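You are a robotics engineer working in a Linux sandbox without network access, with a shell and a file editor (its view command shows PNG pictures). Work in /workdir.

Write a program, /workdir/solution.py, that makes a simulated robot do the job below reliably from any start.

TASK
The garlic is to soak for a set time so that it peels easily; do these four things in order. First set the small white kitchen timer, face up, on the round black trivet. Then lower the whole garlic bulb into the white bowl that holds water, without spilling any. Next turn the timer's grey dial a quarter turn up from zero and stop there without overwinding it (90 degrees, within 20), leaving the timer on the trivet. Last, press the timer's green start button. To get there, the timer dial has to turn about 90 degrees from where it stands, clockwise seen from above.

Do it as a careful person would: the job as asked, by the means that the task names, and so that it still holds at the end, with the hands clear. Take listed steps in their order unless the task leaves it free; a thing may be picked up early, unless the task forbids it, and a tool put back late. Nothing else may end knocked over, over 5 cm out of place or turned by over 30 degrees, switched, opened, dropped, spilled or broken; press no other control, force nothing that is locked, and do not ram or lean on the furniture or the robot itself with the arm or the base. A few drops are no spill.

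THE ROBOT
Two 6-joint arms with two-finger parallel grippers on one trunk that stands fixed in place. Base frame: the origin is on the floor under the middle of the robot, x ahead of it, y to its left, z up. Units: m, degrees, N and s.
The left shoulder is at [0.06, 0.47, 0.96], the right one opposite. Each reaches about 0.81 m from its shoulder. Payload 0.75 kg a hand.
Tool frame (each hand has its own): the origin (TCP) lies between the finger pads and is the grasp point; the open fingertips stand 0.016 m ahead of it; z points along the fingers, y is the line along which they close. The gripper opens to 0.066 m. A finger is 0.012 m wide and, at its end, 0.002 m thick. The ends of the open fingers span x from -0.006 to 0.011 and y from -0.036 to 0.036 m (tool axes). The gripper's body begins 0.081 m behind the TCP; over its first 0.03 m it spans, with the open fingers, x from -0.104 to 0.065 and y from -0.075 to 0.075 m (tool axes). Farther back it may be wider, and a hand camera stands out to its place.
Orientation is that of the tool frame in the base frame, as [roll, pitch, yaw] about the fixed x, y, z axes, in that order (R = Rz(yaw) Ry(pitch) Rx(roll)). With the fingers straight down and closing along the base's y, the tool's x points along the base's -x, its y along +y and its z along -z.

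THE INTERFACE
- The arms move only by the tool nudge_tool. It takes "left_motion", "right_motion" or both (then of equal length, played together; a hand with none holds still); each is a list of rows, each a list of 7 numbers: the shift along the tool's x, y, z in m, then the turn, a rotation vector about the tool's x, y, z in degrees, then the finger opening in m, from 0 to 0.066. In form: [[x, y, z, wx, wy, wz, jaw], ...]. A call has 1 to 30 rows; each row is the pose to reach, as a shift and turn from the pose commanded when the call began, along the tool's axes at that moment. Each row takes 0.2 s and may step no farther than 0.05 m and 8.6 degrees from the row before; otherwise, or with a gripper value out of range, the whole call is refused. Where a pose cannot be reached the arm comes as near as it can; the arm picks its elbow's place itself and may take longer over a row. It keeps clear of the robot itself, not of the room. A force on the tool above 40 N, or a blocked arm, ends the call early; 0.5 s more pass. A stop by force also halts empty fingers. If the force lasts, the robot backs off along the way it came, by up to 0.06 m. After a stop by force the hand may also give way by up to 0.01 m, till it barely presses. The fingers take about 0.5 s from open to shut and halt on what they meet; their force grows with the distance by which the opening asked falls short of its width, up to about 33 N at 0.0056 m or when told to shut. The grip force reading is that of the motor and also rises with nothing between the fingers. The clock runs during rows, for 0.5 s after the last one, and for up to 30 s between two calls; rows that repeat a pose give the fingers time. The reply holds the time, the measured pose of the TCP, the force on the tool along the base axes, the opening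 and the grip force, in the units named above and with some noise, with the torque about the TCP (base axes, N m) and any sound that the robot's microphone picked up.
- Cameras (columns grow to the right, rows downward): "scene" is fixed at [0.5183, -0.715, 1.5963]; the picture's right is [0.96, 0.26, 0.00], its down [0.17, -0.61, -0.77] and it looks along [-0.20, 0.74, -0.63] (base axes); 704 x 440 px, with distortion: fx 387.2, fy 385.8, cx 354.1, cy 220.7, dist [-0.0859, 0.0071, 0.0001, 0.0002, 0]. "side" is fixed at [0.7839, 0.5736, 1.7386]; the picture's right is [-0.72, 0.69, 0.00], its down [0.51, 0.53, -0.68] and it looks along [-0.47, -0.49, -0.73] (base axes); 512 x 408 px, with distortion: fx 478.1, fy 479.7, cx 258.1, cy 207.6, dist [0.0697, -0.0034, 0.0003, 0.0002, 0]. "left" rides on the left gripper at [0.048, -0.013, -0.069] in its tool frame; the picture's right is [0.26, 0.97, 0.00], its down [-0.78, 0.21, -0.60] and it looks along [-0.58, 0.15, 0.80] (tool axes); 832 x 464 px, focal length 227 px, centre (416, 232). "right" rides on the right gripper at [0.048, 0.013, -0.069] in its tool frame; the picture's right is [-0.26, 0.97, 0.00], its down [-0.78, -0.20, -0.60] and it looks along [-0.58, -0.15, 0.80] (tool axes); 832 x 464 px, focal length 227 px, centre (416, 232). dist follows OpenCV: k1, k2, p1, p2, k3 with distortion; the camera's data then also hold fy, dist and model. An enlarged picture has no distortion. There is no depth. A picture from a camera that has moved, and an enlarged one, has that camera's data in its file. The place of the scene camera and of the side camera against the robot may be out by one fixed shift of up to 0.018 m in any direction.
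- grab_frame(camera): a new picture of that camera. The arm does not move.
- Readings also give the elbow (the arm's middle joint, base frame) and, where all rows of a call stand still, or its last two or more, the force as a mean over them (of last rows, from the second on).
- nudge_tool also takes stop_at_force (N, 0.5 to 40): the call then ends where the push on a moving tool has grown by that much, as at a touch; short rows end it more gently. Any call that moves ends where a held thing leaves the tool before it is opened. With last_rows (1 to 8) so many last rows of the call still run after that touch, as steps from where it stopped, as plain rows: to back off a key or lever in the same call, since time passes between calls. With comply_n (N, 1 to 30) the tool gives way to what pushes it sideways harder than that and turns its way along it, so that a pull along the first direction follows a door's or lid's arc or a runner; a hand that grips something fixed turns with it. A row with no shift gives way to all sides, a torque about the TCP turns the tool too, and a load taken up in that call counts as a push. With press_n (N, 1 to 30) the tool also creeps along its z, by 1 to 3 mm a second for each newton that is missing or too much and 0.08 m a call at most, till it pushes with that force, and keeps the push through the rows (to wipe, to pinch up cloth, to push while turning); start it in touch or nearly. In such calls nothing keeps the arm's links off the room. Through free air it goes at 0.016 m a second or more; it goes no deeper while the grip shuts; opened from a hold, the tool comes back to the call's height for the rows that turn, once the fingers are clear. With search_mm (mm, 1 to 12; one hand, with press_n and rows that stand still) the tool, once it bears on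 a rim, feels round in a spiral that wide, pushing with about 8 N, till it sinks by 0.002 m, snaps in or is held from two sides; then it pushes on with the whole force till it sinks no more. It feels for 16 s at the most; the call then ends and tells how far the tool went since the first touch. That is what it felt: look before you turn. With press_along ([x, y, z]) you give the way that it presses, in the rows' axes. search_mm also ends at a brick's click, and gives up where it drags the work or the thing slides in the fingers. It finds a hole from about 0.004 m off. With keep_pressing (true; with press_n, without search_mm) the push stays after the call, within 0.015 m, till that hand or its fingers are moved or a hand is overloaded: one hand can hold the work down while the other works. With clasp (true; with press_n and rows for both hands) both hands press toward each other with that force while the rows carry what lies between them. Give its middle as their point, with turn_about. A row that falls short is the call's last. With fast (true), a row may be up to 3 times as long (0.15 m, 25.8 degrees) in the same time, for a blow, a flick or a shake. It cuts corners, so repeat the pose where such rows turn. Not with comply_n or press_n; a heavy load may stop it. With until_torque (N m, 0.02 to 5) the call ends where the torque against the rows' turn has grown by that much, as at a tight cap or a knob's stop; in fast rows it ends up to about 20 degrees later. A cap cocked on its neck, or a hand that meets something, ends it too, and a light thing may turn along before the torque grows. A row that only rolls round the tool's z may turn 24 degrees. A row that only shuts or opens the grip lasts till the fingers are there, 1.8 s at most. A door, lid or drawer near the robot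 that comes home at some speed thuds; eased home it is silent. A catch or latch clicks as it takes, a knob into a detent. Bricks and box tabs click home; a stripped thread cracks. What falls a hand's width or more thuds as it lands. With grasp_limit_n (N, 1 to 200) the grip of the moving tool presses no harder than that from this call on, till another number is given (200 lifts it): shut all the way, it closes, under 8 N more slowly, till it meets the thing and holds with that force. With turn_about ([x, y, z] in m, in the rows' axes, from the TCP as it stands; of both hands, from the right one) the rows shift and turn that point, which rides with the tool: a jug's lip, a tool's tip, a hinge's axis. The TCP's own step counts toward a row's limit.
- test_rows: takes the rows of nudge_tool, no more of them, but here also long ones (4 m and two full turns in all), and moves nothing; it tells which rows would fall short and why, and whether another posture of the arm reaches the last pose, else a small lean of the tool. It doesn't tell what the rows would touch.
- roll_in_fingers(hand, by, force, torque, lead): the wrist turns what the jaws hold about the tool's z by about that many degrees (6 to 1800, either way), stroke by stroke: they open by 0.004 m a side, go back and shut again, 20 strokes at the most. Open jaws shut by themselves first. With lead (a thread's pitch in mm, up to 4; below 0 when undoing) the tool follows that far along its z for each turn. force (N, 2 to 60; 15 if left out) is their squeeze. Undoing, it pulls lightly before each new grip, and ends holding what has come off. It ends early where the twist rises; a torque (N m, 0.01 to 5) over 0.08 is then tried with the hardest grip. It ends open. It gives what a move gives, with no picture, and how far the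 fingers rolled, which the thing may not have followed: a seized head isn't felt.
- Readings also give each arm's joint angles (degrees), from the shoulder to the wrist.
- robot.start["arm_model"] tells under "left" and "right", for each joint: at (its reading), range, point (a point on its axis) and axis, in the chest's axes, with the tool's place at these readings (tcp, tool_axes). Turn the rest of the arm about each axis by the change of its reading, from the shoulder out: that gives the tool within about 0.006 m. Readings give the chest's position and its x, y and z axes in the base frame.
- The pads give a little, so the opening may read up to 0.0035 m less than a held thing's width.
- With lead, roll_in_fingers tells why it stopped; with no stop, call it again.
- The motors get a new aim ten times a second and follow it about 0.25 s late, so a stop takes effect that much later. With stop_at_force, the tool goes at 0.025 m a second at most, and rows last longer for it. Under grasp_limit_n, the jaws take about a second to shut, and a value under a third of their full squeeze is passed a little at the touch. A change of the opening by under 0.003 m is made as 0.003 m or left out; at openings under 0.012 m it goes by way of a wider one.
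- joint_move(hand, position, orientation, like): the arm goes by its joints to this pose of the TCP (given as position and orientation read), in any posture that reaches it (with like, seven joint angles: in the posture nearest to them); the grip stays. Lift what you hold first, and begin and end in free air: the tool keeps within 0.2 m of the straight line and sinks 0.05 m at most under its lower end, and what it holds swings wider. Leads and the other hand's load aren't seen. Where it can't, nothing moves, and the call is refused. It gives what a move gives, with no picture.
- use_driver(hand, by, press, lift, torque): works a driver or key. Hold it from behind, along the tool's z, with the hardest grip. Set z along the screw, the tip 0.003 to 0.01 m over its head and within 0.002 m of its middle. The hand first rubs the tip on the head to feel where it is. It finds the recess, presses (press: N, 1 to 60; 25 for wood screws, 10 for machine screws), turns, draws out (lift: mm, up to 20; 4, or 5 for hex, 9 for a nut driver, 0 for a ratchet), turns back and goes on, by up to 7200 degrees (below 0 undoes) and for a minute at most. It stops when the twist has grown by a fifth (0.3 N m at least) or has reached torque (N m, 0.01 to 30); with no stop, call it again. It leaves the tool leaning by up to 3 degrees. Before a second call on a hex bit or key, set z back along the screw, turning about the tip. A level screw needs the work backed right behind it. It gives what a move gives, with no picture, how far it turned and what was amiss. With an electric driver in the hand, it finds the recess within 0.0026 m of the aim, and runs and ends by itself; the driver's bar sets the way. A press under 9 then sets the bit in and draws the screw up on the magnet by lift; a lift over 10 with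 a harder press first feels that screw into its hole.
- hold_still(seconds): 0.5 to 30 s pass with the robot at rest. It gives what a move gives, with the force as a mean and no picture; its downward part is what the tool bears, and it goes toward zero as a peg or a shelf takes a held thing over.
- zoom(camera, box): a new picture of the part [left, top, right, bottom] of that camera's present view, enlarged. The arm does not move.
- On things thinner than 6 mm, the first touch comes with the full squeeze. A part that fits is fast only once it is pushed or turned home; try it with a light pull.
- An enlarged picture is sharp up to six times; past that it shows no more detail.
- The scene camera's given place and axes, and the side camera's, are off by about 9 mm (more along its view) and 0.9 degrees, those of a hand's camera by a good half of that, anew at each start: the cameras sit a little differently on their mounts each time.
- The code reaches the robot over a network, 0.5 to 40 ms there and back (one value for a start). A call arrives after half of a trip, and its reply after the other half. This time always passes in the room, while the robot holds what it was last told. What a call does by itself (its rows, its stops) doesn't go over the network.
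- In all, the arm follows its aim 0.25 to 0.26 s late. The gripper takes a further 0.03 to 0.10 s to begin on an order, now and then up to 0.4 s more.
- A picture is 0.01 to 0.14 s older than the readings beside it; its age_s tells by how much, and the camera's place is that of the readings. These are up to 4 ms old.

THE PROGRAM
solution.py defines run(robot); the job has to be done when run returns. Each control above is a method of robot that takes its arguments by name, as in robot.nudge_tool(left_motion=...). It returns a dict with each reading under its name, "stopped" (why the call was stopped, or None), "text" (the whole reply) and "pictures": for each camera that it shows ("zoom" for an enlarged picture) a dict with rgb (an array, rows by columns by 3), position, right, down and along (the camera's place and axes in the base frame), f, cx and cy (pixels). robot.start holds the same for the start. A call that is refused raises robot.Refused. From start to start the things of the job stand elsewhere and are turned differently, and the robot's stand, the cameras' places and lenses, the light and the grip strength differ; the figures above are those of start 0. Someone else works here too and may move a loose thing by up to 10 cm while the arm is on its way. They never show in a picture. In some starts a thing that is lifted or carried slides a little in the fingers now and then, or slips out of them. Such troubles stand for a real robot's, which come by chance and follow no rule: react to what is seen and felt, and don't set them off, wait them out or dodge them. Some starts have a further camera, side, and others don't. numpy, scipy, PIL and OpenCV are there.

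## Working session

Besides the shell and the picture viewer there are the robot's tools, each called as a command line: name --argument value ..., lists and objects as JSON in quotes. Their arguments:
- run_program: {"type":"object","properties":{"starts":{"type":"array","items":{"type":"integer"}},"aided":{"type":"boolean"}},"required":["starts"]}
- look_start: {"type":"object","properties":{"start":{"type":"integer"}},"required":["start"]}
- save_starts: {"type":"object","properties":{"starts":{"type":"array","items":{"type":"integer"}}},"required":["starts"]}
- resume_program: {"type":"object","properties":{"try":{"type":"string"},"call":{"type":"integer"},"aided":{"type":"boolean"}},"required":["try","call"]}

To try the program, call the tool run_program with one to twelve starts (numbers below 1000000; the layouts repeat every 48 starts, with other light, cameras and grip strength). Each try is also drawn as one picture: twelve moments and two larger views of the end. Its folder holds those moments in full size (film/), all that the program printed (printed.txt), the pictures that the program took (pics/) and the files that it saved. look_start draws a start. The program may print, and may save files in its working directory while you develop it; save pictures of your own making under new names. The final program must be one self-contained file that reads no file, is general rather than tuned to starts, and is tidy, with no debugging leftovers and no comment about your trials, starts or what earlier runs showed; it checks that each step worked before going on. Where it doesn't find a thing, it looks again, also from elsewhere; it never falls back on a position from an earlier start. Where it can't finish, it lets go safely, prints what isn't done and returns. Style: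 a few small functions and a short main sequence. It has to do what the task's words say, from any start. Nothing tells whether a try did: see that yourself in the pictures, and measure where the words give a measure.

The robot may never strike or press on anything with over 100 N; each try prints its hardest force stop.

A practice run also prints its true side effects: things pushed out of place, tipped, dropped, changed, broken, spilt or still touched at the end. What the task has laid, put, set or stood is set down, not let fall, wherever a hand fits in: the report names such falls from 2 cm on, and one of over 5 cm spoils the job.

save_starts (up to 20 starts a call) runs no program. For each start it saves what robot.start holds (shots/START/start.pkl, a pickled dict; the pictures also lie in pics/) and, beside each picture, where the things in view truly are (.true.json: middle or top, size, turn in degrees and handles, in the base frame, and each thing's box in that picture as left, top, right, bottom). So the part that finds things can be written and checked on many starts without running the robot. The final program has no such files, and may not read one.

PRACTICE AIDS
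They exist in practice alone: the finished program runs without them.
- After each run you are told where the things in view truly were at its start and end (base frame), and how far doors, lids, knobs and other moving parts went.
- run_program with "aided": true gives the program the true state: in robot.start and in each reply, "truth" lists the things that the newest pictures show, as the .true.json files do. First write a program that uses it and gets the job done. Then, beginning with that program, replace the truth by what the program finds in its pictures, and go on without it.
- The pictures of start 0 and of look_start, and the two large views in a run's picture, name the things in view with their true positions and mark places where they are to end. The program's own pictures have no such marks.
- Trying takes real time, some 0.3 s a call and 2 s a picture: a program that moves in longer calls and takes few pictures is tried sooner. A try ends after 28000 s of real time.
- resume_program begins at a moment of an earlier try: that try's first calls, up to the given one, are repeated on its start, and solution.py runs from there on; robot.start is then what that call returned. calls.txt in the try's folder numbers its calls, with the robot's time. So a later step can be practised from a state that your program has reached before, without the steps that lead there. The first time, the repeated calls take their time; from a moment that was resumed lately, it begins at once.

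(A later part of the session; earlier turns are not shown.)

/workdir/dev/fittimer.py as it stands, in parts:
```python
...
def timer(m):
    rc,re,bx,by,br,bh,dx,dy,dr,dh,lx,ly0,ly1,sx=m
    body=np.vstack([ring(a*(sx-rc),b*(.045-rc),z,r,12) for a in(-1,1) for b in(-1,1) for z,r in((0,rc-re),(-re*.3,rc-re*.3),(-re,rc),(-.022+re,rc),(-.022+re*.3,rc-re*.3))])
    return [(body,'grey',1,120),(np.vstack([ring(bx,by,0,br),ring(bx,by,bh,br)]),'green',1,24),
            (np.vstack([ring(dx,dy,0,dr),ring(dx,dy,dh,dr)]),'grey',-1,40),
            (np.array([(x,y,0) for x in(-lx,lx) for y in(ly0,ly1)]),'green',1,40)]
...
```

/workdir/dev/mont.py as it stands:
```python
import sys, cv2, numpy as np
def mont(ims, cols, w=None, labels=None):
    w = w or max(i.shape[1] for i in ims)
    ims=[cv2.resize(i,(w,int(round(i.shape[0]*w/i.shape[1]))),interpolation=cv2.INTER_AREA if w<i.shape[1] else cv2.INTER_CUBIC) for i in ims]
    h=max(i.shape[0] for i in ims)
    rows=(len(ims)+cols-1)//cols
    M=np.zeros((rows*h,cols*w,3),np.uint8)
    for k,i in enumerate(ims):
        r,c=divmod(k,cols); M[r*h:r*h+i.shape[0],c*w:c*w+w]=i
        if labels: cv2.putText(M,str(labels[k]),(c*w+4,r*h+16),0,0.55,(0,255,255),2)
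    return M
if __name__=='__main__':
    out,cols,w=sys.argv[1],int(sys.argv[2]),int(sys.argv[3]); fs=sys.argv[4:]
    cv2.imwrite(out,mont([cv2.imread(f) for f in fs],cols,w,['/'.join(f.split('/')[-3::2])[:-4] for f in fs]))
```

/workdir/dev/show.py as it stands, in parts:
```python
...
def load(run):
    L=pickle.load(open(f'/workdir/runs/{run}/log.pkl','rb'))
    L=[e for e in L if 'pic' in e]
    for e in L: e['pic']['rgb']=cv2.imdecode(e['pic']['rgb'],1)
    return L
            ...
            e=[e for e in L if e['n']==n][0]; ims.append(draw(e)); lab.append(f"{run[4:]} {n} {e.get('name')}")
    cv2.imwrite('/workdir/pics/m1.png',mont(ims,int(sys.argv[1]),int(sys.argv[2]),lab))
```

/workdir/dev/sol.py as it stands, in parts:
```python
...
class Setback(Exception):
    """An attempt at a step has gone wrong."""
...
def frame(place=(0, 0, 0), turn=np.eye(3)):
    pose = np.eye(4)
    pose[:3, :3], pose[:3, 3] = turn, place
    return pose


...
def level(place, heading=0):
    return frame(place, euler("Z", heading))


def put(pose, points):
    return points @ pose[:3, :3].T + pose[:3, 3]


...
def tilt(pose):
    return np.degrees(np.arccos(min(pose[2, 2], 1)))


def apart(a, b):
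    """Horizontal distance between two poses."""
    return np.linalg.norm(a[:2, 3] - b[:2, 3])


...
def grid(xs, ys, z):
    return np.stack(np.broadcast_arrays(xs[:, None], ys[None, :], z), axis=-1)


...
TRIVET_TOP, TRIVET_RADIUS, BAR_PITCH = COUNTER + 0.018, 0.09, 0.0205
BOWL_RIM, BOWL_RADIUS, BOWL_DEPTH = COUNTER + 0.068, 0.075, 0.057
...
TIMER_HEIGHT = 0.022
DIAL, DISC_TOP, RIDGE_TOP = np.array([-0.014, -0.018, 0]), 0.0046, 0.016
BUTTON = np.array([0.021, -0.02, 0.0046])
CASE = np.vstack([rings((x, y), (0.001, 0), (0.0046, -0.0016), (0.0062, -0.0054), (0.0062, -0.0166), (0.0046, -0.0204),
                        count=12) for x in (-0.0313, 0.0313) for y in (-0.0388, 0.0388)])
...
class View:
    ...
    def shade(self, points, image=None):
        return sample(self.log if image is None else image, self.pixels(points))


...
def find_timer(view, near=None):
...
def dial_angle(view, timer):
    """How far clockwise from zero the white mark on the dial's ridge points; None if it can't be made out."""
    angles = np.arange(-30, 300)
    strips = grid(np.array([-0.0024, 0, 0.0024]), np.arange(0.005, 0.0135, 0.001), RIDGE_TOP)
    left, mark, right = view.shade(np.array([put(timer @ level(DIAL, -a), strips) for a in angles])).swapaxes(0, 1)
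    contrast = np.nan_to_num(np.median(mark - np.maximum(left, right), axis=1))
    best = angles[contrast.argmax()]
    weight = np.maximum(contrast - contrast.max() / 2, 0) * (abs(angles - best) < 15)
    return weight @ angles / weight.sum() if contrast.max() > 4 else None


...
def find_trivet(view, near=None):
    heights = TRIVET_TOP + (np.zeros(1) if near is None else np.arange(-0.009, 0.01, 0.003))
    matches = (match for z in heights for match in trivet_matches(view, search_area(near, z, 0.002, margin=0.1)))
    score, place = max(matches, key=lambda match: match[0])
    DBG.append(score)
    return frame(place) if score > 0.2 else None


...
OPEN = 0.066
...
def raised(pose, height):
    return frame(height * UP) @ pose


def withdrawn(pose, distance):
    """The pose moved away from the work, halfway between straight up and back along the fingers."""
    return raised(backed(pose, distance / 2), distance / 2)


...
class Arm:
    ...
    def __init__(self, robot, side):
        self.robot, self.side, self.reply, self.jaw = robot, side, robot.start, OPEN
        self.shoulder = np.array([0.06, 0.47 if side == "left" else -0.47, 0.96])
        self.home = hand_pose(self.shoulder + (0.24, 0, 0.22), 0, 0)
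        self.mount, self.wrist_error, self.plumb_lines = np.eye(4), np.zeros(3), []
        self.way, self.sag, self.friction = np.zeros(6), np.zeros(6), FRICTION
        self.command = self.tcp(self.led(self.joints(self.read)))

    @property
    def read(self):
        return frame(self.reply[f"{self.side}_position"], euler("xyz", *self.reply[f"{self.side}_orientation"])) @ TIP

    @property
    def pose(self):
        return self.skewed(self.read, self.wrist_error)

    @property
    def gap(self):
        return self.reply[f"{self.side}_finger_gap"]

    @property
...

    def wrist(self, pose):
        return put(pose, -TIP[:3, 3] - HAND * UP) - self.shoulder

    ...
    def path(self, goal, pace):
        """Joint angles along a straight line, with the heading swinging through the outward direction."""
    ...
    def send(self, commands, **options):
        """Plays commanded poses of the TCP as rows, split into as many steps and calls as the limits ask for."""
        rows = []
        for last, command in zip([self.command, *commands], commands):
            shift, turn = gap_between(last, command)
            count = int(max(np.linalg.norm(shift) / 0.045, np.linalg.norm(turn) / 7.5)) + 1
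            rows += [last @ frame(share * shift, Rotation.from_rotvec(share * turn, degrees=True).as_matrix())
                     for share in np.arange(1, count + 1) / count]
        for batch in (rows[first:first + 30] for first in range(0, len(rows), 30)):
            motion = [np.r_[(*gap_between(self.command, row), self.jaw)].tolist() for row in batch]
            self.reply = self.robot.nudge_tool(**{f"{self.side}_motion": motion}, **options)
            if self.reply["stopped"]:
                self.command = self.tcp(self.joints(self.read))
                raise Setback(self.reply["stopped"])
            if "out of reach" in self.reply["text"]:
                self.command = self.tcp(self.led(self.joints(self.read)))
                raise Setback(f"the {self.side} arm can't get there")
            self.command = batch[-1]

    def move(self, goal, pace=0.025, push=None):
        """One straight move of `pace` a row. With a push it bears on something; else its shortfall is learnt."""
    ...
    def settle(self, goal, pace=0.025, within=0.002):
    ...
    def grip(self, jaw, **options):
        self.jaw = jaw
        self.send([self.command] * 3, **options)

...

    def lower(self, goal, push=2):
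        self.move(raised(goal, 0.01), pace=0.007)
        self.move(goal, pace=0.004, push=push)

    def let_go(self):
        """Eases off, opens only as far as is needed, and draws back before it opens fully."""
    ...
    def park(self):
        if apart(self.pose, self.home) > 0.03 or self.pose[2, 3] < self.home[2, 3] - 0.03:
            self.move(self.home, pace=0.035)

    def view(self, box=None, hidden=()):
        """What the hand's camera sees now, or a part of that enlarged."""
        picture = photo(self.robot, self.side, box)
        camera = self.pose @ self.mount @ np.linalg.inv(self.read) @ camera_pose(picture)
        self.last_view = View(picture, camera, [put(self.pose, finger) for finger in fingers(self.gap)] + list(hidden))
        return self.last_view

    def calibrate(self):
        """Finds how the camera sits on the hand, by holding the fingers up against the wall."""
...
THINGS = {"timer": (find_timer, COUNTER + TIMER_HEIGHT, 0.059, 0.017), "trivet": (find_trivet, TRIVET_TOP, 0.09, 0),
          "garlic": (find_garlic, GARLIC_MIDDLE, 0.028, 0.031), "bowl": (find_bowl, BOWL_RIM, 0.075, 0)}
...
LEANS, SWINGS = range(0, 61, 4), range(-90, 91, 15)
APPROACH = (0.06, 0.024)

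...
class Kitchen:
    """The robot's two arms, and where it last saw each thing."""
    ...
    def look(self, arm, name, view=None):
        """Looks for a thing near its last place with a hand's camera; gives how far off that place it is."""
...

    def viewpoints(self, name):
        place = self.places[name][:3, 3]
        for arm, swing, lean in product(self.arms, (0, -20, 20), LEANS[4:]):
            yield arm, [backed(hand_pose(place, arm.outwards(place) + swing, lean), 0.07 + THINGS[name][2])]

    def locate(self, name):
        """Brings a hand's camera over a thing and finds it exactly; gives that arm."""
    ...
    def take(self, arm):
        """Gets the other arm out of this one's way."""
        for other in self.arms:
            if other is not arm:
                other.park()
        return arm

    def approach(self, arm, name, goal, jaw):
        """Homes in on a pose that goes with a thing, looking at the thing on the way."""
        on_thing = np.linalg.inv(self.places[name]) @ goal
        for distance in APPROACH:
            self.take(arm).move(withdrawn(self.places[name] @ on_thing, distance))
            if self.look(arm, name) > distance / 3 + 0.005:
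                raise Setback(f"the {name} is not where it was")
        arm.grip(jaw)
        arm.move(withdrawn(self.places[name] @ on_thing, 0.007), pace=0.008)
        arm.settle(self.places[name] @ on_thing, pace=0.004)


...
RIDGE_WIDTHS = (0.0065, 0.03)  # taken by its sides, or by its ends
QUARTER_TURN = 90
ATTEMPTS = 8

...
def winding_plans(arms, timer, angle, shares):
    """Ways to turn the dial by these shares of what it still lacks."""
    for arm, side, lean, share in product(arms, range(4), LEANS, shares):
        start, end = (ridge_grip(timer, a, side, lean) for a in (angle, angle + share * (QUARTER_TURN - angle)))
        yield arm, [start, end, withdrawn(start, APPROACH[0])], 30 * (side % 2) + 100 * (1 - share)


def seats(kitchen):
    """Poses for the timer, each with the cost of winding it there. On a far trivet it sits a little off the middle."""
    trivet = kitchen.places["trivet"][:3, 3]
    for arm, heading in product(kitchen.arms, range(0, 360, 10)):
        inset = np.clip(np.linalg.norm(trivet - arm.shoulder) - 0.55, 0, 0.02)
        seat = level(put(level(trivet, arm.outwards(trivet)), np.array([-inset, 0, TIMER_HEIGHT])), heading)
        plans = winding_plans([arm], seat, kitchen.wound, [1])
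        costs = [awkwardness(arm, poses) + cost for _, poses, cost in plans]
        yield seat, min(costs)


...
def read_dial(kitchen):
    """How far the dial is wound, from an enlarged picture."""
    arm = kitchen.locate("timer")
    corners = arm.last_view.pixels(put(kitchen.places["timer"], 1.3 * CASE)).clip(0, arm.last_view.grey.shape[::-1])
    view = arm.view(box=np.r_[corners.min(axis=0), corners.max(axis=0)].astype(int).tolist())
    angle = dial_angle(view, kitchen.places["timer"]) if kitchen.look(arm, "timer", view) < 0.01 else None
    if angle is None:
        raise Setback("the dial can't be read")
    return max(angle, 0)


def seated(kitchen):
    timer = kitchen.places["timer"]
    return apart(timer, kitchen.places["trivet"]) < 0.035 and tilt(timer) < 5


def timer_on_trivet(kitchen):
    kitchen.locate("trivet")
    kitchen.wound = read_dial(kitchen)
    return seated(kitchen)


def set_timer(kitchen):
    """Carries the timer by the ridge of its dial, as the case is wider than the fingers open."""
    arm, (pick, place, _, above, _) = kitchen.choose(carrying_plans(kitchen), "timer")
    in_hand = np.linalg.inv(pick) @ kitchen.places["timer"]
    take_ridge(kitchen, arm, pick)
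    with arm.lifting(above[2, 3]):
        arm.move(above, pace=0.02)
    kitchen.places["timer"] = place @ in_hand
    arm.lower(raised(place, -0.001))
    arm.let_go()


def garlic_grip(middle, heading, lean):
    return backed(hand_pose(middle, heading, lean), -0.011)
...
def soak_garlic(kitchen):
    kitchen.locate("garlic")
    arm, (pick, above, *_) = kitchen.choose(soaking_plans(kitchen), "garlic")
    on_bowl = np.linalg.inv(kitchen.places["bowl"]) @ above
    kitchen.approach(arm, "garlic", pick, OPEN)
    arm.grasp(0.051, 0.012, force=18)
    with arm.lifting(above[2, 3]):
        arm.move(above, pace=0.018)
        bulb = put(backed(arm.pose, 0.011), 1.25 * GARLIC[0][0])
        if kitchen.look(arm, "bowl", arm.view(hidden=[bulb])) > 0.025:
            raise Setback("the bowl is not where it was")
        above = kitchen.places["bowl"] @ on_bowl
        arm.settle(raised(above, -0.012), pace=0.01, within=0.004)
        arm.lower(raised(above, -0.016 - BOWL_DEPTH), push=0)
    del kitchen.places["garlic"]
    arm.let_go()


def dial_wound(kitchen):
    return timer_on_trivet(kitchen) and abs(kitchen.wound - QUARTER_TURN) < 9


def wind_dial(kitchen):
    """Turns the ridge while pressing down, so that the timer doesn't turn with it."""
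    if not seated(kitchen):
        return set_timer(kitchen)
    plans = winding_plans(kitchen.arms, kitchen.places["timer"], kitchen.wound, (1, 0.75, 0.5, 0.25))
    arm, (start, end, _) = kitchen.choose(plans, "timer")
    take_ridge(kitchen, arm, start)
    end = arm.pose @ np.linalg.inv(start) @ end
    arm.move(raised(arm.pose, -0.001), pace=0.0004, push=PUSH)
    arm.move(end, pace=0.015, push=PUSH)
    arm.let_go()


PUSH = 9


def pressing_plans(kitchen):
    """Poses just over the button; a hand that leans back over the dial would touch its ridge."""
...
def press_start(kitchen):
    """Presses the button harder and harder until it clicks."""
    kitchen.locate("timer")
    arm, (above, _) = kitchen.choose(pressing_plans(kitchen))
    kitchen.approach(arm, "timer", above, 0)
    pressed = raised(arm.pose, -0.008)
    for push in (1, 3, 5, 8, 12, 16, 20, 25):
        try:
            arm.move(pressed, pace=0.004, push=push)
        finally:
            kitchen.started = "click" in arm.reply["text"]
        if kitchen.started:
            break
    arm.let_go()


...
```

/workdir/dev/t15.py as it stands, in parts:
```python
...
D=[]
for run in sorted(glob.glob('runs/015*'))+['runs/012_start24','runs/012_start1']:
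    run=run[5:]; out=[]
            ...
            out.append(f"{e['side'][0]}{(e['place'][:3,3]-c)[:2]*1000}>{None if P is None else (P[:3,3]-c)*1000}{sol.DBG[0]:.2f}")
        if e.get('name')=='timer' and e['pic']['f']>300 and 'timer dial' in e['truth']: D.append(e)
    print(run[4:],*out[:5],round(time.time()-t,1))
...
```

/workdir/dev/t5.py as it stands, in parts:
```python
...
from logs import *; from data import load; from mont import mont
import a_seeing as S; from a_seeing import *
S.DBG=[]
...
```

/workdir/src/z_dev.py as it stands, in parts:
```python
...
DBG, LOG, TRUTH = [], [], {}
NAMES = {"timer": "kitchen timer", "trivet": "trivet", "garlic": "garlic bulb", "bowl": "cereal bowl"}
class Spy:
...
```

```bash
cd /workdir; cat dev/show.py; python3 dev/build.py dev/sol.py; cat > dev/t16.py <<'E'
import sys,time; sys.path.insert(0,'dev')
from show import *; from sol import *
sol.DBG=[]
D=[]
for run in sorted(glob.glob('runs/015*'))+['runs/012_start24','runs/012_start1']:
    run=run[5:]
    for e in load(run):
        if e.get('name')=='timer' and e['pic']['f']>300 and 'timer dial' in e['truth']: D.append((run,e))
print(len(D))
tiles=[]
for run,e in D[::2][:18]:
    v=view(e); P=find_timer(v,e['place']); a=e['truth']['timer dial']['now']
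    pts=put(P@level(DIAL,-a),grid(np.arange(-.02,.02,.0002),np.arange(-.02,.02,.0002),0.016))
    im=np.nan_to_num(v.shade(pts,v.rgb)).astype(np.uint8).copy()
    cv2.line(im,(100,0),(100,8),(255,0,0));cv2.line(im,(192,100),(200,100),(255,0,0));cv2.line(im,(0,100),(8,100),(255,0,0))
    cv2.putText(im,f"{run[9:]} {a:.0f} {dial_angle(v,P):.0f}",(2,195),0,.45,(255,0,0)); tiles.append(im)
while len(tiles)%6: tiles.append(tiles[0]*0)
cv2.imwrite('pics/m1.png',np.vstack([np.hstack(tiles[i:i+6]) for i in range(0,len(tiles),6)])[...,::-1])
E
python3 dev/t16.py
```

```text
import sys,pickle,cv2,numpy as np,glob; sys.path.insert(0,'/workdir/dev')
from mont import mont
import sol
def load(run):
    L=pickle.load(open(f'/workdir/runs/{run}/log.pkl','rb'))
    L=[e for e in L if 'pic' in e]
    for e in L: e['pic']['rgb']=cv2.imdecode(e['pic']['rgb'],1)
    return L
def view(e): return sol.View(e['pic'],e['camera'],[sol.put(e['pose'],f) for f in sol.fingers(e['gap'])])
def draw(e):
    im=e['pic']['rgb'][...,::-1].copy(); v=view(e); n=e.get('name')
    if n:
        M={'timer':sol.TIMER,'garlic':sol.GARLIC,'bowl':sol.BOWL,'trivet':[(sol.rings((0,0),(.09,0)),)]}[n]
        for p in M: cv2.polylines(im,[cv2.convexHull(np.int32(v.pixels(sol.put(e['place'],p[0]))*16))],True,(0,0,255) if e['off']>1 else (0,255,0),1,cv2.LINE_AA,4)
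    return im
if __name__=='__main__':
    ims=[];lab=[]
    for a in sys.argv[3:]:
        run,ns=a.split(':'); L=load(run)
        for n in map(int,ns.split(',')):
            e=[e for e in L if e['n']==n][0]; ims.append(draw(e)); lab.append(f"{run[4:]} {n} {e.get('name')}")
    cv2.imwrite('/workdir/pics/m1.png',mont(ims,int(sys.argv[1]),int(sys.argv[2]),lab))
44
```

View /workdir/pics/m1.png

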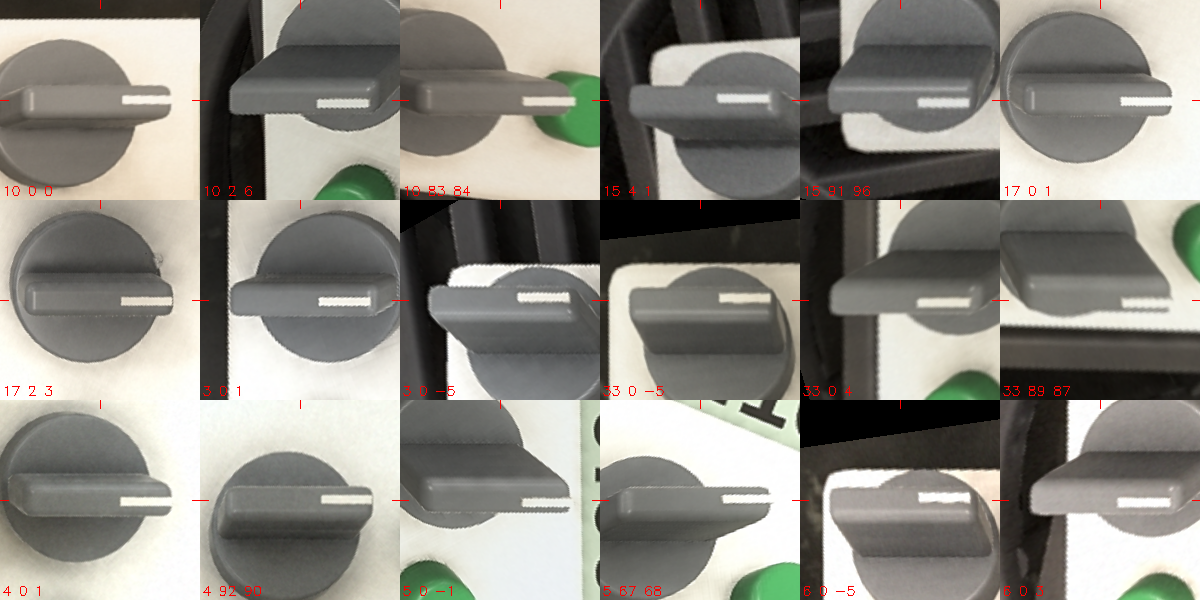

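```bash
cd /workdir; cat > dev/t17.py <<'E'
import sys,time; sys.path.insert(0,'dev')
from show import *; from sol import *
sol.DBG=[]
D=[]
for run in sorted(glob.glob('runs/015*'))+glob.glob('runs/012*'):
    run=run[5:]
    for e in load(run):
        if e.get('name')=='timer' and e['pic']['f']>300 and 'timer dial' in e['truth']:
            v=view(e); P=find_timer(v,e['place'])
            if P is not None: D.append((v,P,e['truth']['timer dial']['now']))
print(len(D))
def da(view,timer,hs,w,red,r0=0.005,r1=0.0135):
    angles=np.arange(-30,300)
    strips=np.array([grid(np.array([-w,0,w]),np.arange(r0,r1,0.001),h) for h in hs])
    sh=view.shade(np.array([put(timer@level(DIAL,-a),strips) for a in angles]))
    left,mark,right=np.moveaxis(sh,2,0)
    contrast=np.nan_to_num(red(mark-np.maximum(left,right),axis=-1))
    hb=hs[contrast.max(axis=0).argmax()]
    contrast=contrast.max(axis=1)
    best=angles[contrast.argmax()]
    weight=np.maximum(contrast-contrast.max()/2,0)*(abs(angles-best)<15)
    return weight@angles/weight.sum(),contrast.max(),hb,contrast[abs(angles-best)>25].max()
for hs in ([.016],[.0165],[.017],[.0175],np.arange(.016,.0176,.0005),np.arange(.015,.0186,.0005)):
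  for w in (.0016,.002,.0024):
    for red in (np.median,np.mean):
        R=np.array([(*da(v,P,hs,w,red),a) for v,P,a in D]); err=R[:,0]-R[:,4]
        print(np.round(hs,4)[[0,-1]],w,red.__name__,f'{err.mean():.1f} {err.std():.1f} {abs(err).max():.1f} minC {R[:,1].min():.1f} h {R[:,2].mean():.4f} second {R[:,3].max():.1f}')
E
python3 dev/t17.py
```

```text
47
[0.016 0.016] 0.0016 median 0.0 2.3 4.1 minC 14.4 h 0.0160 second 5.2
[0.016 0.016] 0.0016 mean 0.0 2.0 3.5 minC 14.2 h 0.0160 second 5.7
[0.016 0.016] 0.002 median 0.0 2.4 4.7 minC 13.0 h 0.0160 second 4.9
[0.016 0.016] 0.002 mean 0.0 1.9 3.9 minC 12.1 h 0.0160 second 9.3
[0.016 0.016] 0.0024 median 0.2 2.5 5.1 minC 7.3 h 0.0160 second 5.2
[0.016 0.016] 0.0024 mean 0.2 2.0 4.5 minC 7.2 h 0.0160 second 11.4
[0.0165 0.0165] 0.0016 median -0.1 0.8 1.8 minC 14.2 h 0.0165 second 4.0
[0.0165 0.0165] 0.0016 mean -0.1 0.6 1.4 minC 14.0 h 0.0165 second 6.6
[0.0165 0.0165] 0.002 median -0.1 1.5 3.5 minC 12.1 h 0.0165 second 4.9
[0.0165 0.0165] 0.002 mean -0.1 1.3 3.0 minC 11.7 h 0.0165 second 10.8
[0.0165 0.0165] 0.0024 median 3.6 23.1 159.7 minC 5.8 h 0.0165 second 6.7
[0.0165 0.0165] 0.0024 mean 0.0 2.0 4.2 minC 4.8 h 0.0165 second 12.3
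[0.017 0.017] 0.0016 median -0.3 1.8 5.1 minC 13.7 h 0.0170 second 4.0
[0.017 0.017] 0.0016 mean -0.3 1.6 4.5 minC 11.7 h 0.0170 second 7.8
[0.017 0.017] 0.002 median -0.3 2.5 6.8 minC 10.3 h 0.0170 second 7.9
[0.017 0.017] 0.002 mean -0.2 2.3 5.9 minC 8.1 h 0.0170 second 11.6
[0.017 0.017] 0.0024 median 7.1 32.3 160.8 minC 8.2 h 0.0170 second 5.4
[0.017 0.017] 0.0024 mean 3.6 23.7 163.3 minC 3.4 h 0.0170 second 11.8
[0.0175 0.0175] 0.0016 median -0.4 3.7 8.3 minC 8.6 h 0.0175 second 4.1
[0.0175 0.0175] 0.0016 mean -0.4 3.3 7.6 minC 7.6 h 0.0175 second 8.5
[0.0175 0.0175] 0.002 median 3.4 24.1 164.7 minC 5.7 h 0.0175 second 7.3
[0.0175 0.0175] 0.002 mean 3.4 24.2 165.8 minC 5.2 h 0.0175 second 11.2
[0.0175 0.0175] 0.0024 median 7.2 32.9 163.6 minC 2.5 h 0.0175 second 6.9
[0.0175 0.0175] 0.0024 mean 7.2 33.4 166.1 minC 5.2 h 0.0175 second 11.1
[0.016  0.0175] 0.0016 median -0.1 0.8 2.0 minC 14.6 h 0.0167 second 5.2
[0.016  0.0175] 0.0016 mean -0.1 0.5 1.4 minC 14.2 h 0.0168 second 8.5
[0.016  0.0175] 0.002 median 3.5 23.8 164.7 minC 13.0 h 0.0169 second 14.8
[0.016  0.0175] 0.002 mean 0.0 1.0 2.2 minC 12.9 h 0.0167 second 11.6
[0.016  0.0175] 0.0024 median 7.3 32.6 163.1 minC 14.8 h 0.0168 second 8.9
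[0.016  0.0175] 0.0024 mean 3.8 24.0 166.0 minC 8.8 h 0.0166 second 12.3
[0.015  0.0185] 0.0016 median 3.9 24.6 171.0 minC 14.6 h 0.0168 second 17.8
[0.015  0.0185] 0.0016 mean 0.2 0.4 1.6 minC 14.2 h 0.0168 second 15.0
[0.015  0.0185] 0.002 median 7.3 33.9 169.0 minC 13.3 h 0.0170 second 14.8
[0.015  0.0185] 0.002 mean 3.8 24.8 172.0 minC 12.9 h 0.0166 second 15.0
[0.015  0.0185] 0.0024 median 7.5 33.5 167.5 minC 15.0 h 0.0166 second 16.1
[0.015  0.0185] 0.0024 mean 7.5 34.2 171.5 minC 14.4 h 0.0164 second 12.3
```

```bash
cd /workdir; cat > dev/t18.py <<'E'
import sys,time; sys.path.insert(0,'dev')
from show import *; from sol import *
np.set_printoptions(precision=0,suppress=True,linewidth=200)
for run in sorted(glob.glob('runs/015*'))+['runs/012_start24','runs/012_start1']:
    run=run[5:]; L=[e for e in load(run) if e.get('name') in('timer','trivet')]
    i=[k for k,e in enumerate(L) if e['name']=='trivet' and np.linalg.norm(np.subtract(e['truth']['kitchen timer']['centre'][:2],e['truth']['trivet']['centre'][:2]))<0.06][0]
    err=lambda e,n:(e['place'][:2,3]-e['truth'][n]['centre'][:2])*1000
    tv=[e for e in L[:i] if e['name']=='trivet'][-1]; z=[e for e in L[:i] if e['name']=='timer' and e['pic']['f']>300][-1]; pk=L[i-1]
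    tr=np.array(L[i]['truth']['trivet']['centre'][:2]); tm=np.array(L[i+1]['truth']['kitchen timer']['centre'][:2])
    sh=np.array([.06,.47 if pk['side']=='left' else -.47]); d=np.linalg.norm(tr-sh); out=(tr-sh)/d; inset=np.clip(d-.55,0,.02)
    seat=tv['place'][:2,3]-inset*out
    print(run[4:],'trivet',tv['side'][0],err(tv,'trivet'),'view',z['side'][0],err(z,'kitchen timer'),'pick',pk['side'][0],err(pk,'kitchen timer'),'seat-true',(seat-tm)*1000,'final',(tm-tr)*1000,f'd {d:.2f} z {pk["place"][2,3]*1000-942:.0f}')
E
python3 dev/t18.py
```

```text
start10 trivet l [-21.  16.] view r [-1.  4.] pick r [-7. 10.] seat-true [-0.  3.] final [-35.  -2.] d 0.68 z 5
start15 trivet l [ 2. -0.] view r [-0. -2.] pick l [-3. -4.] seat-true [ 0. -4.] final [-1.  6.] d 0.55 z 5
start17 trivet l [ 8. 10.] view r [-0. -3.] pick l [-5. -3.] seat-true [-6. -4.] final [14. 14.] d 0.47 z -7
start3 trivet r [  3. -10.] view r [ 2. -2.] pick r [3. 2.] seat-true [-1.  1.] final [ -9. -26.] d 0.61 z 5
start33 trivet r [-0.  6.] view r [1. 2.] pick r [-0.  0.] seat-true [-4.  4.] final [-12. -12.] d 0.65 z -2
start4 trivet r [ -5. -15.] view r [ 2. -4.] pick r [ 1. -3.] seat-true [ 4. -4.] final [ -9. -11.] d 0.54 z 1
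start5 trivet r [6. 6.] view r [ 1. -0.] pick r [-2.  5.] seat-true [-1.  1.] final [-10.  -5.] d 0.67 z 1
start6 trivet r [7. 8.] view r [1. 2.] pick r [-2.  2.] seat-true [-4. 11.] final [ -5. -16.] d 0.66 z -6
start24 trivet r [5. 3.] view r [1. 1.] pick r [2. 1.] seat-true [1. 6.] final [ 4. -3.] d 0.50 z -1
start1 trivet l [-9. -7.] view r [ 2. -3.] pick l [5. 5.] seat-true [3. 4.] final [-13. -10.] d 0.52 z 4
```

```bash
cd /workdir; cp -r src src_old2; python3 - <<'E'
import re
def sub(f,a,b,c=1):
    s=open(f).read(); assert a in s,(f,a); open(f,'w').write(s.replace(a,b) if c==0 else s.replace(a,b,c))
A,B,C,D=[f'src/{p}.py' for p in ('a_seeing','b_arms','c_job','d_steps')]
sub(A,'DIAL, DISC_TOP, RIDGE_TOP = np.array([-0.014, -0.018, 0]), 0.0046, 0.016','DIAL, DISC_TOP, MARK_TOP = np.array([-0.014, -0.018, 0]), 0.0046, 0.0166')
sub(A,'np.array([-0.0024, 0, 0.0024]), np.arange(0.005, 0.0135, 0.001), RIDGE_TOP)','np.array([-0.0016, 0, 0.0016]), np.arange(0.005, 0.0135, 0.001), MARK_TOP)')
sub(A,'if contrast.max() > 4 else None','if contrast.max() > 7 else None')
sub(A,'return frame(place) if score > 0.2 else None','return frame((*place[:2], TRIVET_TOP)) if score > 0.2 else None')
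sub(B,'''self.robot, self.side, self.reply, self.jaw = robot, side, robot.start, OPEN''','''self.robot, self.side, self.reply, self.jaw, self.clicked = robot, side, robot.start, OPEN, False''')
sub(B,'''    def wrist(self, pose):''','''    @property
    def parked(self):
        return apart(self.pose, self.home) < 0.03 and self.pose[2, 3] > self.home[2, 3] - 0.03

    def wrist(self, pose):''')
sub(B,'''        if apart(self.pose, self.home) > 0.03 or self.pose[2, 3] < self.home[2, 3] - 0.03:
''','''        if not self.parked:
''')
sub(B,'''            if self.reply["stopped"]:
''','''            self.clicked |= "click" in self.reply["text"]
            if self.reply["stopped"]:
''')
sub(B,'''    def lower(self, goal, push=2):
        self.move(raised(goal, 0.01), pace=0.007)
        self.move(goal, pace=0.004, push=push)
''','''    def lower(self, goal):
        """Goes down gently until the hand no longer follows, as what it holds is borne."""
        self.move(raised(goal, 0.012), pace=0.007)
        for height in (0.002, -0.002, -0.006, -0.01):
            self.move(raised(goal, height), pace=0.004, push=2)
            if self.pose[2, 3] > goal[2, 3] + height:
                return
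''')
sub(C,'APPROACH = (0.06, 0.024)','STAND_OFF = 0.06')
sub(C,'''lean), 0.07 + THINGS[name][2])]
''','''lean), 0.07 + THINGS[name][2])], 6 * arm.parked
''')
sub(C,'''        for distance in APPROACH:
            self.take(arm).move(withdrawn(self.places[name] @ on_thing, distance))
            if self.look(arm, name) > distance / 3 + 0.005:
                raise Setback(f"the {name} is not where it was")
        arm.grip(jaw)
        arm.move(withdrawn(self.places[name] @ on_thing, 0.007), pace=0.008)
        arm.settle(self.places[name] @ on_thing, pace=0.004)
''','''        for distance, tolerance in ((STAND_OFF, 0.025), (0.024, 0.006)):
            self.take(arm).move(withdrawn(self.places[name] @ on_thing, distance))
            self.confirm(arm, name, tolerance)
        arm.grip(jaw)
        arm.move(withdrawn(self.places[name] @ on_thing, 0.007), pace=0.008)
        arm.settle(self.places[name] @ on_thing, pace=0.004)
        self.look(arm, name)

    @contextmanager
    def attempt(self):
        """If something goes wrong in here, the hands let go and draw back."""
        try:
            yield
        except (Setback, self.robot.Refused) as setback:
            print(f"Setback: {setback}.")
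            self.shunned += self.chosen
            for arm in self.arms:
                with suppress(Setback, self.robot.Refused):
                    arm.let_go()
''')
sub(C,'''    def viewpoints(self, name):''','''    def confirm(self, arm, name, tolerance, view=None):
        if self.look(arm, name, view) > tolerance:
            raise Setback(f"the {name} is not where it was")

    def viewpoints(self, name):''')
sub(D,'APPROACH[0]','STAND_OFF',0)
sub(D,'''QUARTER_TURN = 90
''','''QUARTER_TURN, HOLD_DOWN = 90, 9
''')
sub(D,'push=PUSH','push=HOLD_DOWN',0)
sub(D,'''PUSH = 9


''','')
sub(D,'- 0.55, 0, 0.02)','- 0.6, 0, 0.018)')
sub(D,'''    angle = dial_angle(view, kitchen.places["timer"]) if kitchen.look(arm, "timer", view) < 0.01 else None
''','''    kitchen.confirm(arm, "timer", 0.01, view)
    angle = dial_angle(view, kitchen.places["timer"])
''')
sub(D,'''def seated(kitchen):
    timer = kitchen.places["timer"]
    return apart(timer, kitchen.places["trivet"]) < 0.035 and tilt(timer) < 5


def timer_on_trivet(kitchen):
    kitchen.locate("trivet")
    kitchen.wound = read_dial(kitchen)
    return seated(kitchen)
''','''def seated(kitchen, within):
    timer = kitchen.places["timer"]
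    return apart(timer, kitchen.places["trivet"]) < within and tilt(timer) < 5


def timer_on_trivet(kitchen, within=0.032):
    kitchen.wound = read_dial(kitchen)
    kitchen.locate("trivet")
    return seated(kitchen, within)
''')
sub(D,'''        arm.move(above, pace=0.02)
    kitchen.places["timer"] = place @ in_hand
    arm.lower(raised(place, -0.001))
''','''        arm.move(above, pace=0.02)
        keep = kitchen.places["trivet"]
        kitchen.look(arm, "trivet", arm.view(hidden=[put(arm.pose @ in_hand, 1.1 * CASE)]))
        kitchen.places["trivet"] = keep
    kitchen.places["timer"] = place @ in_hand
    arm.lower(place)
''')
sub(D,'''        if kitchen.look(arm, "bowl", arm.view(hidden=[bulb])) > 0.025:
            raise Setback("the bowl is not where it was")
''','''        kitchen.confirm(arm, "bowl", 0.025, arm.view(hidden=[bulb]))
''')
sub(D,'''        arm.lower(raised(above, -0.016 - BOWL_DEPTH), push=0)
''','''    arm.lower(raised(above, -0.018 - BOWL_DEPTH))
''')
sub(D,'return timer_on_trivet(kitchen) and','return timer_on_trivet(kitchen, STILL_ON) and')
sub(D,'if not seated(kitchen):','if not seated(kitchen, STILL_ON):')
sub(D,'ATTEMPTS = 8','STILL_ON = 0.05  # how far off the middle of the trivet the timer is left alone, once it has been set there\nATTEMPTS = 8')
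s=open(D).read(); i=s.index('    kitchen.approach(arm, "timer", above, 0)')
s=s[:i]+'''    arm.clicked = False
    try:
        kitchen.approach(arm, "timer", above, 0)
        pressed = raised(arm.pose, -0.008)
        for push in (1, 3, 5, 8, 12, 16, 20, 25):
            if not arm.clicked:
                arm.move(pressed, pace=0.004, push=push)
    finally:
        kitchen.started = arm.clicked
    arm.let_go()


STEPS = [("set the timer on the trivet", timer_on_trivet, set_timer),
         ("lower the garlic into the water", garlic_in_bowl, soak_garlic),
         ("wind the dial a quarter turn", dial_wound, wind_dial),
         ("press the start button", started, press_start)]


def complete(kitchen, is_done, action):
    """Repeats an action until it is seen to have worked."""
    kitchen.shunned = []
    for attempts_left in range(ATTEMPTS, -1, -1):
        with kitchen.attempt():
            if is_done(kitchen):
                return True
            if attempts_left:
                action(kitchen)
    return False


def run(robot):
    kitchen = Kitchen(robot)
    for arm in kitchen.arms:
        with kitchen.attempt():
            arm.calibrate()
    with kitchen.attempt():
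        kitchen.locate("bowl")  # its rim levels the wrist of the arm that is away from the timer
    for number, (_, is_done, action) in enumerate(STEPS):
        if not complete(kitchen, is_done, action):
            print("Not done:", "; ".join(name for name, *_ in STEPS[number:]))
            break
    for arm in kitchen.arms:
        with kitchen.attempt():
            arm.park()
'''
open(D,'w').write(s)
E
python3 dev/build.py solution.py dev; python3 dev/build.py dev/sol.py; python3 -c "import ast;ast.parse(open('solution.py').read())"; grep -n APPROACH solution.py dev/*.py
```

```text
(no output)
```

run_program --starts '[2,7,8,11,12,13]' --aided true

```text
start 2: the program ran to its end; ended at 189 s after 132 calls; force stops 0; side effects: none; picture: runs/016_start2/film.png
truly, at the start (base frame, m): kitchen timer middle [0.335, -0.137, 0.931], turned 46.0 degrees; trivet middle [0.346, 0.055, 0.929], turned -90.0 degrees; garlic bulb middle [0.42, 0.19, 0.946], turned 175.0 degrees; cereal bowl middle [0.399, 0.42, 0.954], turned 49.0 degrees; timer dial middle [0.338, -0.16, 0.948], turned to 0.0 degrees (shut 0.0, open 300.0); timer start button middle [0.364, -0.136, 0.945], slid to -0.0 (shut 0.0, open 0.002); kitchen scale tare button middle [0.569, -0.545, 0.939], slid to -0.0 (shut 0.0, open 0.002); lid middle [0.605, 0.47, 1.187], turned -120.0 degrees; kitchen scale middle [0.655, -0.49, 0.929], turned -90.0 degrees; onion bowl middle [0.635, 0.345, 0.957], turned -90.0 degrees; sunflower oil bottle middle [0.605, 0.47, 1.056], turned -120.0 degrees; spoon rest middle [0.655, 0.21, 0.932], turned 2.0 degrees
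truly, at the end (base frame, m): kitchen timer middle [0.343, 0.057, 0.949], turned -40.0 degrees; trivet middle [0.346, 0.055, 0.929], turned -90.0 degrees; garlic bulb middle [0.407, 0.419, 0.963], turned -155.0 degrees; cereal bowl middle [0.399, 0.421, 0.954], turned 49.0 degrees; timer dial middle [0.321, 0.052, 0.966], turned to 89.3 degrees (shut 0.0, open 300.0); timer start button middle [0.346, 0.028, 0.963], slid to -0.0 (shut 0.0, open 0.002); lid middle [0.605, 0.47, 1.187], turned -120.0 degrees; sunflower oil bottle middle [0.605, 0.47, 1.056], turned -120.0 degrees; jar lid middle [0.605, 0.625, 1.02], turned -130.0 degrees; kitchen scale tare button middle [0.569, -0.545, 0.939], slid to -0.0 (shut 0.0, open 0.002); garlic paste jar middle [0.605, 0.625, 0.971], turned -130.0 degrees; onion bowl middle [0.635, 0.345, 0.957], turned -90.0 degrees; teaspoon middle [0.625, 0.55, 0.927], turned -10.0 degrees; kitchen scale middle [0.655, -0.49, 0.929], turned -90.0 degrees
truly, parts that move: timer dial turns from 0 (shut) to 300 (open) degrees: 0 at the start, 0 to 89.3 on the way, 89.3 at the end; timer start button slides from 0 (shut) to 2 (open) mm: -0 at the start, -0 to 2.5 on the way, -0 at the end; kitchen scale tare button slides from 0 (shut) to 2 (open) mm: -0 at the start, -0 to -0 on the way, -0 at the end; top drawer slides from 0 (shut) to 475 (open) mm: 0 at the start, 0 to 0 on the way, 0 at the end
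Setback: the timer is not where it was.

start 7: the program ran to its end; ended at 155 s after 114 calls; force stops 0; side effects: none; picture: runs/016_start7/film.png
truly, at the start (base frame, m): kitchen timer middle [0.425, -0.303, 0.931], turned -45.0 degrees; trivet middle [0.424, 0.012, 0.929], turned -87.0 degrees; garlic bulb middle [0.439, 0.168, 0.946], turned -93.0 degrees; cereal bowl middle [0.481, 0.334, 0.954], turned 107.0 degrees; timer dial middle [0.402, -0.306, 0.948], turned to 0.0 degrees (shut 0.0, open 300.0); timer start button middle [0.426, -0.332, 0.945], slid to -0.0 (shut 0.0, open 0.002); lid middle [0.655, 0.42, 1.187], turned -120.0 degrees; sunflower oil bottle middle [0.655, 0.42, 1.056], turned -120.0 degrees; jar lid middle [0.655, 0.575, 1.02], turned -130.0 degrees; garlic paste jar middle [0.655, 0.575, 0.971], turned -130.0 degrees
truly, at the end (base frame, m): kitchen timer middle [0.421, -0.007, 0.949], turned -4.0 degrees; trivet middle [0.423, 0.01, 0.929], turned -88.0 degrees; garlic bulb middle [0.49, 0.33, 0.964], turned -74.0 degrees; cereal bowl middle [0.481, 0.334, 0.954], turned 107.0 degrees; timer dial middle [0.406, -0.024, 0.966], turned to 87.6 degrees (shut 0.0, open 300.0); timer start button middle [0.44, -0.028, 0.963], slid to -0.0 (shut 0.0, open 0.002); lid middle [0.655, 0.42, 1.187], turned -120.0 degrees; sunflower oil bottle middle [0.655, 0.42, 1.056], turned -120.0 degrees; jar lid middle [0.655, 0.575, 1.02], turned -130.0 degrees; kitchen scale tare button middle [0.619, -0.595, 0.939], slid to -0.0 (shut 0.0, open 0.002); garlic paste jar middle [0.655, 0.575, 0.971], turned -130.0 degrees
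truly, parts that move: timer dial turns from 0 (shut) to 300 (open) degrees: 0 at the start, 0 to 87.6 on the way, 87.6 at the end; timer start button slides from 0 (shut) to 2 (open) mm: -0 at the start, -0 to 2.5 on the way, -0 at the end; kitchen scale tare button slides from 0 (shut) to 2 (open) mm: -0 at the start, -0 to -0 on the way, -0 at the end; left pan cupboard door turns from 0 (shut) to 108 (open) degrees: 0 at the start, 0 to 0 on the way, 0 at the end; top drawer slides from 0 (shut) to 475 (open) mm: 0 at the start, 0 to 0 on the way, 0 at the end

start 8: the program ran to its end; ended at 157 s after 117 calls; force stops 0; side effects: none; picture: runs/016_start8/film.png
truly, at the start (base frame, m): kitchen timer middle [0.481, -0.269, 0.931], turned 103.0 degrees; trivet middle [0.446, -0.069, 0.929], turned 96.0 degrees; garlic bulb middle [0.463, 0.114, 0.946], turned 104.0 degrees; cereal bowl middle [0.449, 0.298, 0.954], turned 139.0 degrees; timer dial middle [0.502, -0.279, 0.948], turned to 0.0 degrees (shut 0.0, open 300.0); timer start button middle [0.496, -0.244, 0.945], slid to -0.0 (shut 0.0, open 0.002); lid middle [0.655, 0.37, 1.187], turned -120.0 degrees; jar lid middle [0.655, 0.525, 1.02], turned -130.0 degrees; sunflower oil bottle middle [0.655, 0.37, 1.056], turned -120.0 degrees; garlic paste jar middle [0.655, 0.525, 0.971], turned -130.0 degrees
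truly, at the end (base frame, m): kitchen timer middle [0.475, -0.073, 0.949], turned 180.0 degrees; trivet middle [0.444, -0.07, 0.929], turned 95.0 degrees; garlic bulb middle [0.456, 0.297, 0.963], turned 124.0 degrees; cereal bowl middle [0.449, 0.298, 0.954], turned 140.0 degrees; timer dial middle [0.489, -0.055, 0.966], turned to 87.4 degrees (shut 0.0, open 300.0); timer start button middle [0.454, -0.053, 0.963], slid to -0.0 (shut 0.0, open 0.002); lid middle [0.655, 0.37, 1.187], turned -120.0 degrees; jar lid middle [0.655, 0.525, 1.02], turned -130.0 degrees; sunflower oil bottle middle [0.655, 0.37, 1.056], turned -120.0 degrees; garlic paste jar middle [0.655, 0.525, 0.971], turned -130.0 degrees; kitchen scale tare button middle [0.619, -0.645, 0.939], slid to -0.0 (shut 0.0, open 0.002)
truly, parts that move: timer dial turns from 0 (shut) to 300 (open) degrees: 0 at the start, 0 to 87.7 on the way, 87.4 at the end; timer start button slides from 0 (shut) to 2 (open) mm: -0 at the start, -0 to 2.5 on the way, -0 at the end; kitchen scale tare button slides from 0 (shut) to 2 (open) mm: -0 at the start, -0 to -0 on the way, -0 at the end; left pan cupboard door turns from 0 (shut) to 108 (open) degrees: 0 at the start, 0 to 0 on the way, 0 at the end; top drawer slides from 0 (shut) to 475 (open) mm: 0 at the start, 0 to 0 on the way, 0 at the end
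Setback: the timer is not where it was.

start 11: the program ran to its end; ended at 145 s after 110 calls; force stops 0; side effects: none; picture: runs/016_start11/film.png
truly, at the start (base frame, m): kitchen timer middle [0.49, -0.282, 0.931], turned -22.0 degrees; trivet middle [0.557, -0.096, 0.929], turned -89.0 degrees; garlic bulb middle [0.548, 0.07, 0.946], turned -82.0 degrees; cereal bowl middle [0.535, 0.308, 0.954], turned 25.0 degrees; timer dial middle [0.47, -0.294, 0.948], turned to 0.0 degrees (shut 0.0, open 300.0); timer start button middle [0.502, -0.308, 0.945], slid to -0.0 (shut 0.0, open 0.002)
truly, at the end (base frame, m): kitchen timer middle [0.542, -0.107, 0.949], turned -16.0 degrees; trivet middle [0.555, -0.098, 0.929], turned -90.0 degrees; garlic bulb middle [0.543, 0.304, 0.964], turned -65.0 degrees; cereal bowl middle [0.535, 0.308, 0.954], turned 25.0 degrees; timer dial middle [0.524, -0.12, 0.966], turned to 85.6 degrees (shut 0.0, open 300.0); timer start button middle [0.557, -0.132, 0.963], slid to -0.0 (shut 0.0, open 0.002)
truly, parts that move: timer dial turns from 0 (shut) to 300 (open) degrees: 0 at the start, 0 to 85.6 on the way, 85.6 at the end; timer start button slides from 0 (shut) to 2 (open) mm: -0 at the start, -0 to 2.5 on the way, -0 at the end; top drawer slides from 0 (shut) to 475 (open) mm: 0 at the start, 0 to 0 on the way, 0 at the end; second drawer slides from 0 (shut) to 475 (open) mm: 0 at the start, 0 to 0 on the way, 0 at the end

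start 12: the program ran to its end; ended at 145 s after 112 calls; force stops 0; side effects: none; picture: runs/016_start12/film.png
truly, at the start (base frame, m): kitchen timer middle [0.483, -0.284, 0.931], turned 112.0 degrees; trivet middle [0.444, -0.063, 0.929], turned 94.0 degrees; garlic bulb middle [0.37, 0.113, 0.946], turned 40.0 degrees; cereal bowl middle [0.468, 0.294, 0.954], turned 28.0 degrees; timer dial middle [0.505, -0.29, 0.948], turned to 0.0 degrees (shut 0.0, open 300.0); timer start button middle [0.494, -0.257, 0.945], slid to -0.0 (shut 0.0, open 0.002); lid middle [0.655, 0.37, 1.187], turned -120.0 degrees; jar lid middle [0.655, 0.525, 1.02], turned -130.0 degrees; sunflower oil bottle middle [0.655, 0.37, 1.056], turned -120.0 degrees; garlic paste jar middle [0.655, 0.525, 0.971], turned -130.0 degrees
truly, at the end (base frame, m): kitchen timer middle [0.44, -0.061, 0.949], turned 180.0 degrees; trivet middle [0.443, -0.065, 0.929], turned 94.0 degrees; garlic bulb middle [0.475, 0.293, 0.964], turned 65.0 degrees; cereal bowl middle [0.468, 0.294, 0.954], turned 28.0 degrees; timer dial middle [0.454, -0.043, 0.966], turned to 88.4 degrees (shut 0.0, open 300.0); timer start button middle [0.419, -0.041, 0.963], slid to -0.0 (shut 0.0, open 0.002); lid middle [0.655, 0.37, 1.187], turned -120.0 degrees; jar lid middle [0.655, 0.525, 1.02], turned -130.0 degrees; sunflower oil bottle middle [0.655, 0.37, 1.056], turned -120.0 degrees; garlic paste jar middle [0.655, 0.525, 0.971], turned -130.0 degrees; kitchen scale tare button middle [0.619, -0.645, 0.939], slid to -0.0 (shut 0.0, open 0.002)
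truly, parts that move: timer dial turns from 0 (shut) to 300 (open) degrees: 0 at the start, 0 to 88.4 on the way, 88.4 at the end; timer start button slides from 0 (shut) to 2 (open) mm: -0 at the start, -0 to 2.5 on the way, -0 at the end; kitchen scale tare button slides from 0 (shut) to 2 (open) mm: -0 at the start, -0 to -0 on the way, -0 at the end; left pan cupboard door turns from 0 (shut) to 108 (open) degrees: 0 at the start, 0 to 0 on the way, 0 at the end

start 13: the program ran to its end; ended at 151 s after 108 calls; force stops 0; side effects: none; picture: runs/016_start13/film.png
truly, at the start (base frame, m): kitchen timer middle [0.428, -0.305, 0.931], turned 172.0 degrees; trivet middle [0.446, -0.096, 0.929], turned 20.0 degrees; garlic bulb middle [0.366, 0.068, 0.946], turned 170.0 degrees; cereal bowl middle [0.418, 0.281, 0.954], turned 90.0 degrees; timer dial middle [0.444, -0.289, 0.948], turned to 0.0 degrees (shut 0.0, open 300.0); timer start button middle [0.41, -0.282, 0.945], slid to -0.0 (shut 0.0, open 0.002); lid middle [0.655, 0.32, 1.187], turned -120.0 degrees; jar lid middle [0.655, 0.475, 1.02], turned -130.0 degrees; sunflower oil bottle middle [0.655, 0.32, 1.056], turned -120.0 degrees; garlic paste jar middle [0.655, 0.475, 0.971], turned -130.0 degrees
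truly, at the end (base frame, m): kitchen timer middle [0.444, -0.096, 0.949], turned -10.0 degrees; trivet middle [0.446, -0.097, 0.929], turned 20.0 degrees; garlic bulb middle [0.427, 0.275, 0.963], turned -161.0 degrees; cereal bowl middle [0.418, 0.281, 0.954], turned 90.0 degrees; timer dial middle [0.427, -0.111, 0.966], turned to 88.1 degrees (shut 0.0, open 300.0); timer start button middle [0.461, -0.12, 0.963], slid to -0.0 (shut 0.0, open 0.002); lid middle [0.655, 0.32, 1.187], turned -120.0 degrees; jar lid middle [0.655, 0.475, 1.02], turned -130.0 degrees; sunflower oil bottle middle [0.655, 0.32, 1.056], turned -120.0 degrees; garlic paste jar middle [0.655, 0.475, 0.971], turned -130.0 degrees
truly, parts that move: timer dial turns from 0 (shut) to 300 (open) degrees: 0 at the start, 0 to 88.1 on the way, 88.1 at the end; timer start button slides from 0 (shut) to 2 (open) mm: -0 at the start, -0 to 2.5 on the way, -0 at the end; kitchen scale tare button slides from 0 (shut) to 2 (open) mm: -0 at the start, -0 to -0 on the way, -0 at the end; left pan cupboard door turns from 0 (shut) to 108 (open) degrees: 0 at the start, 0 to 0 on the way, 0 at the end
```

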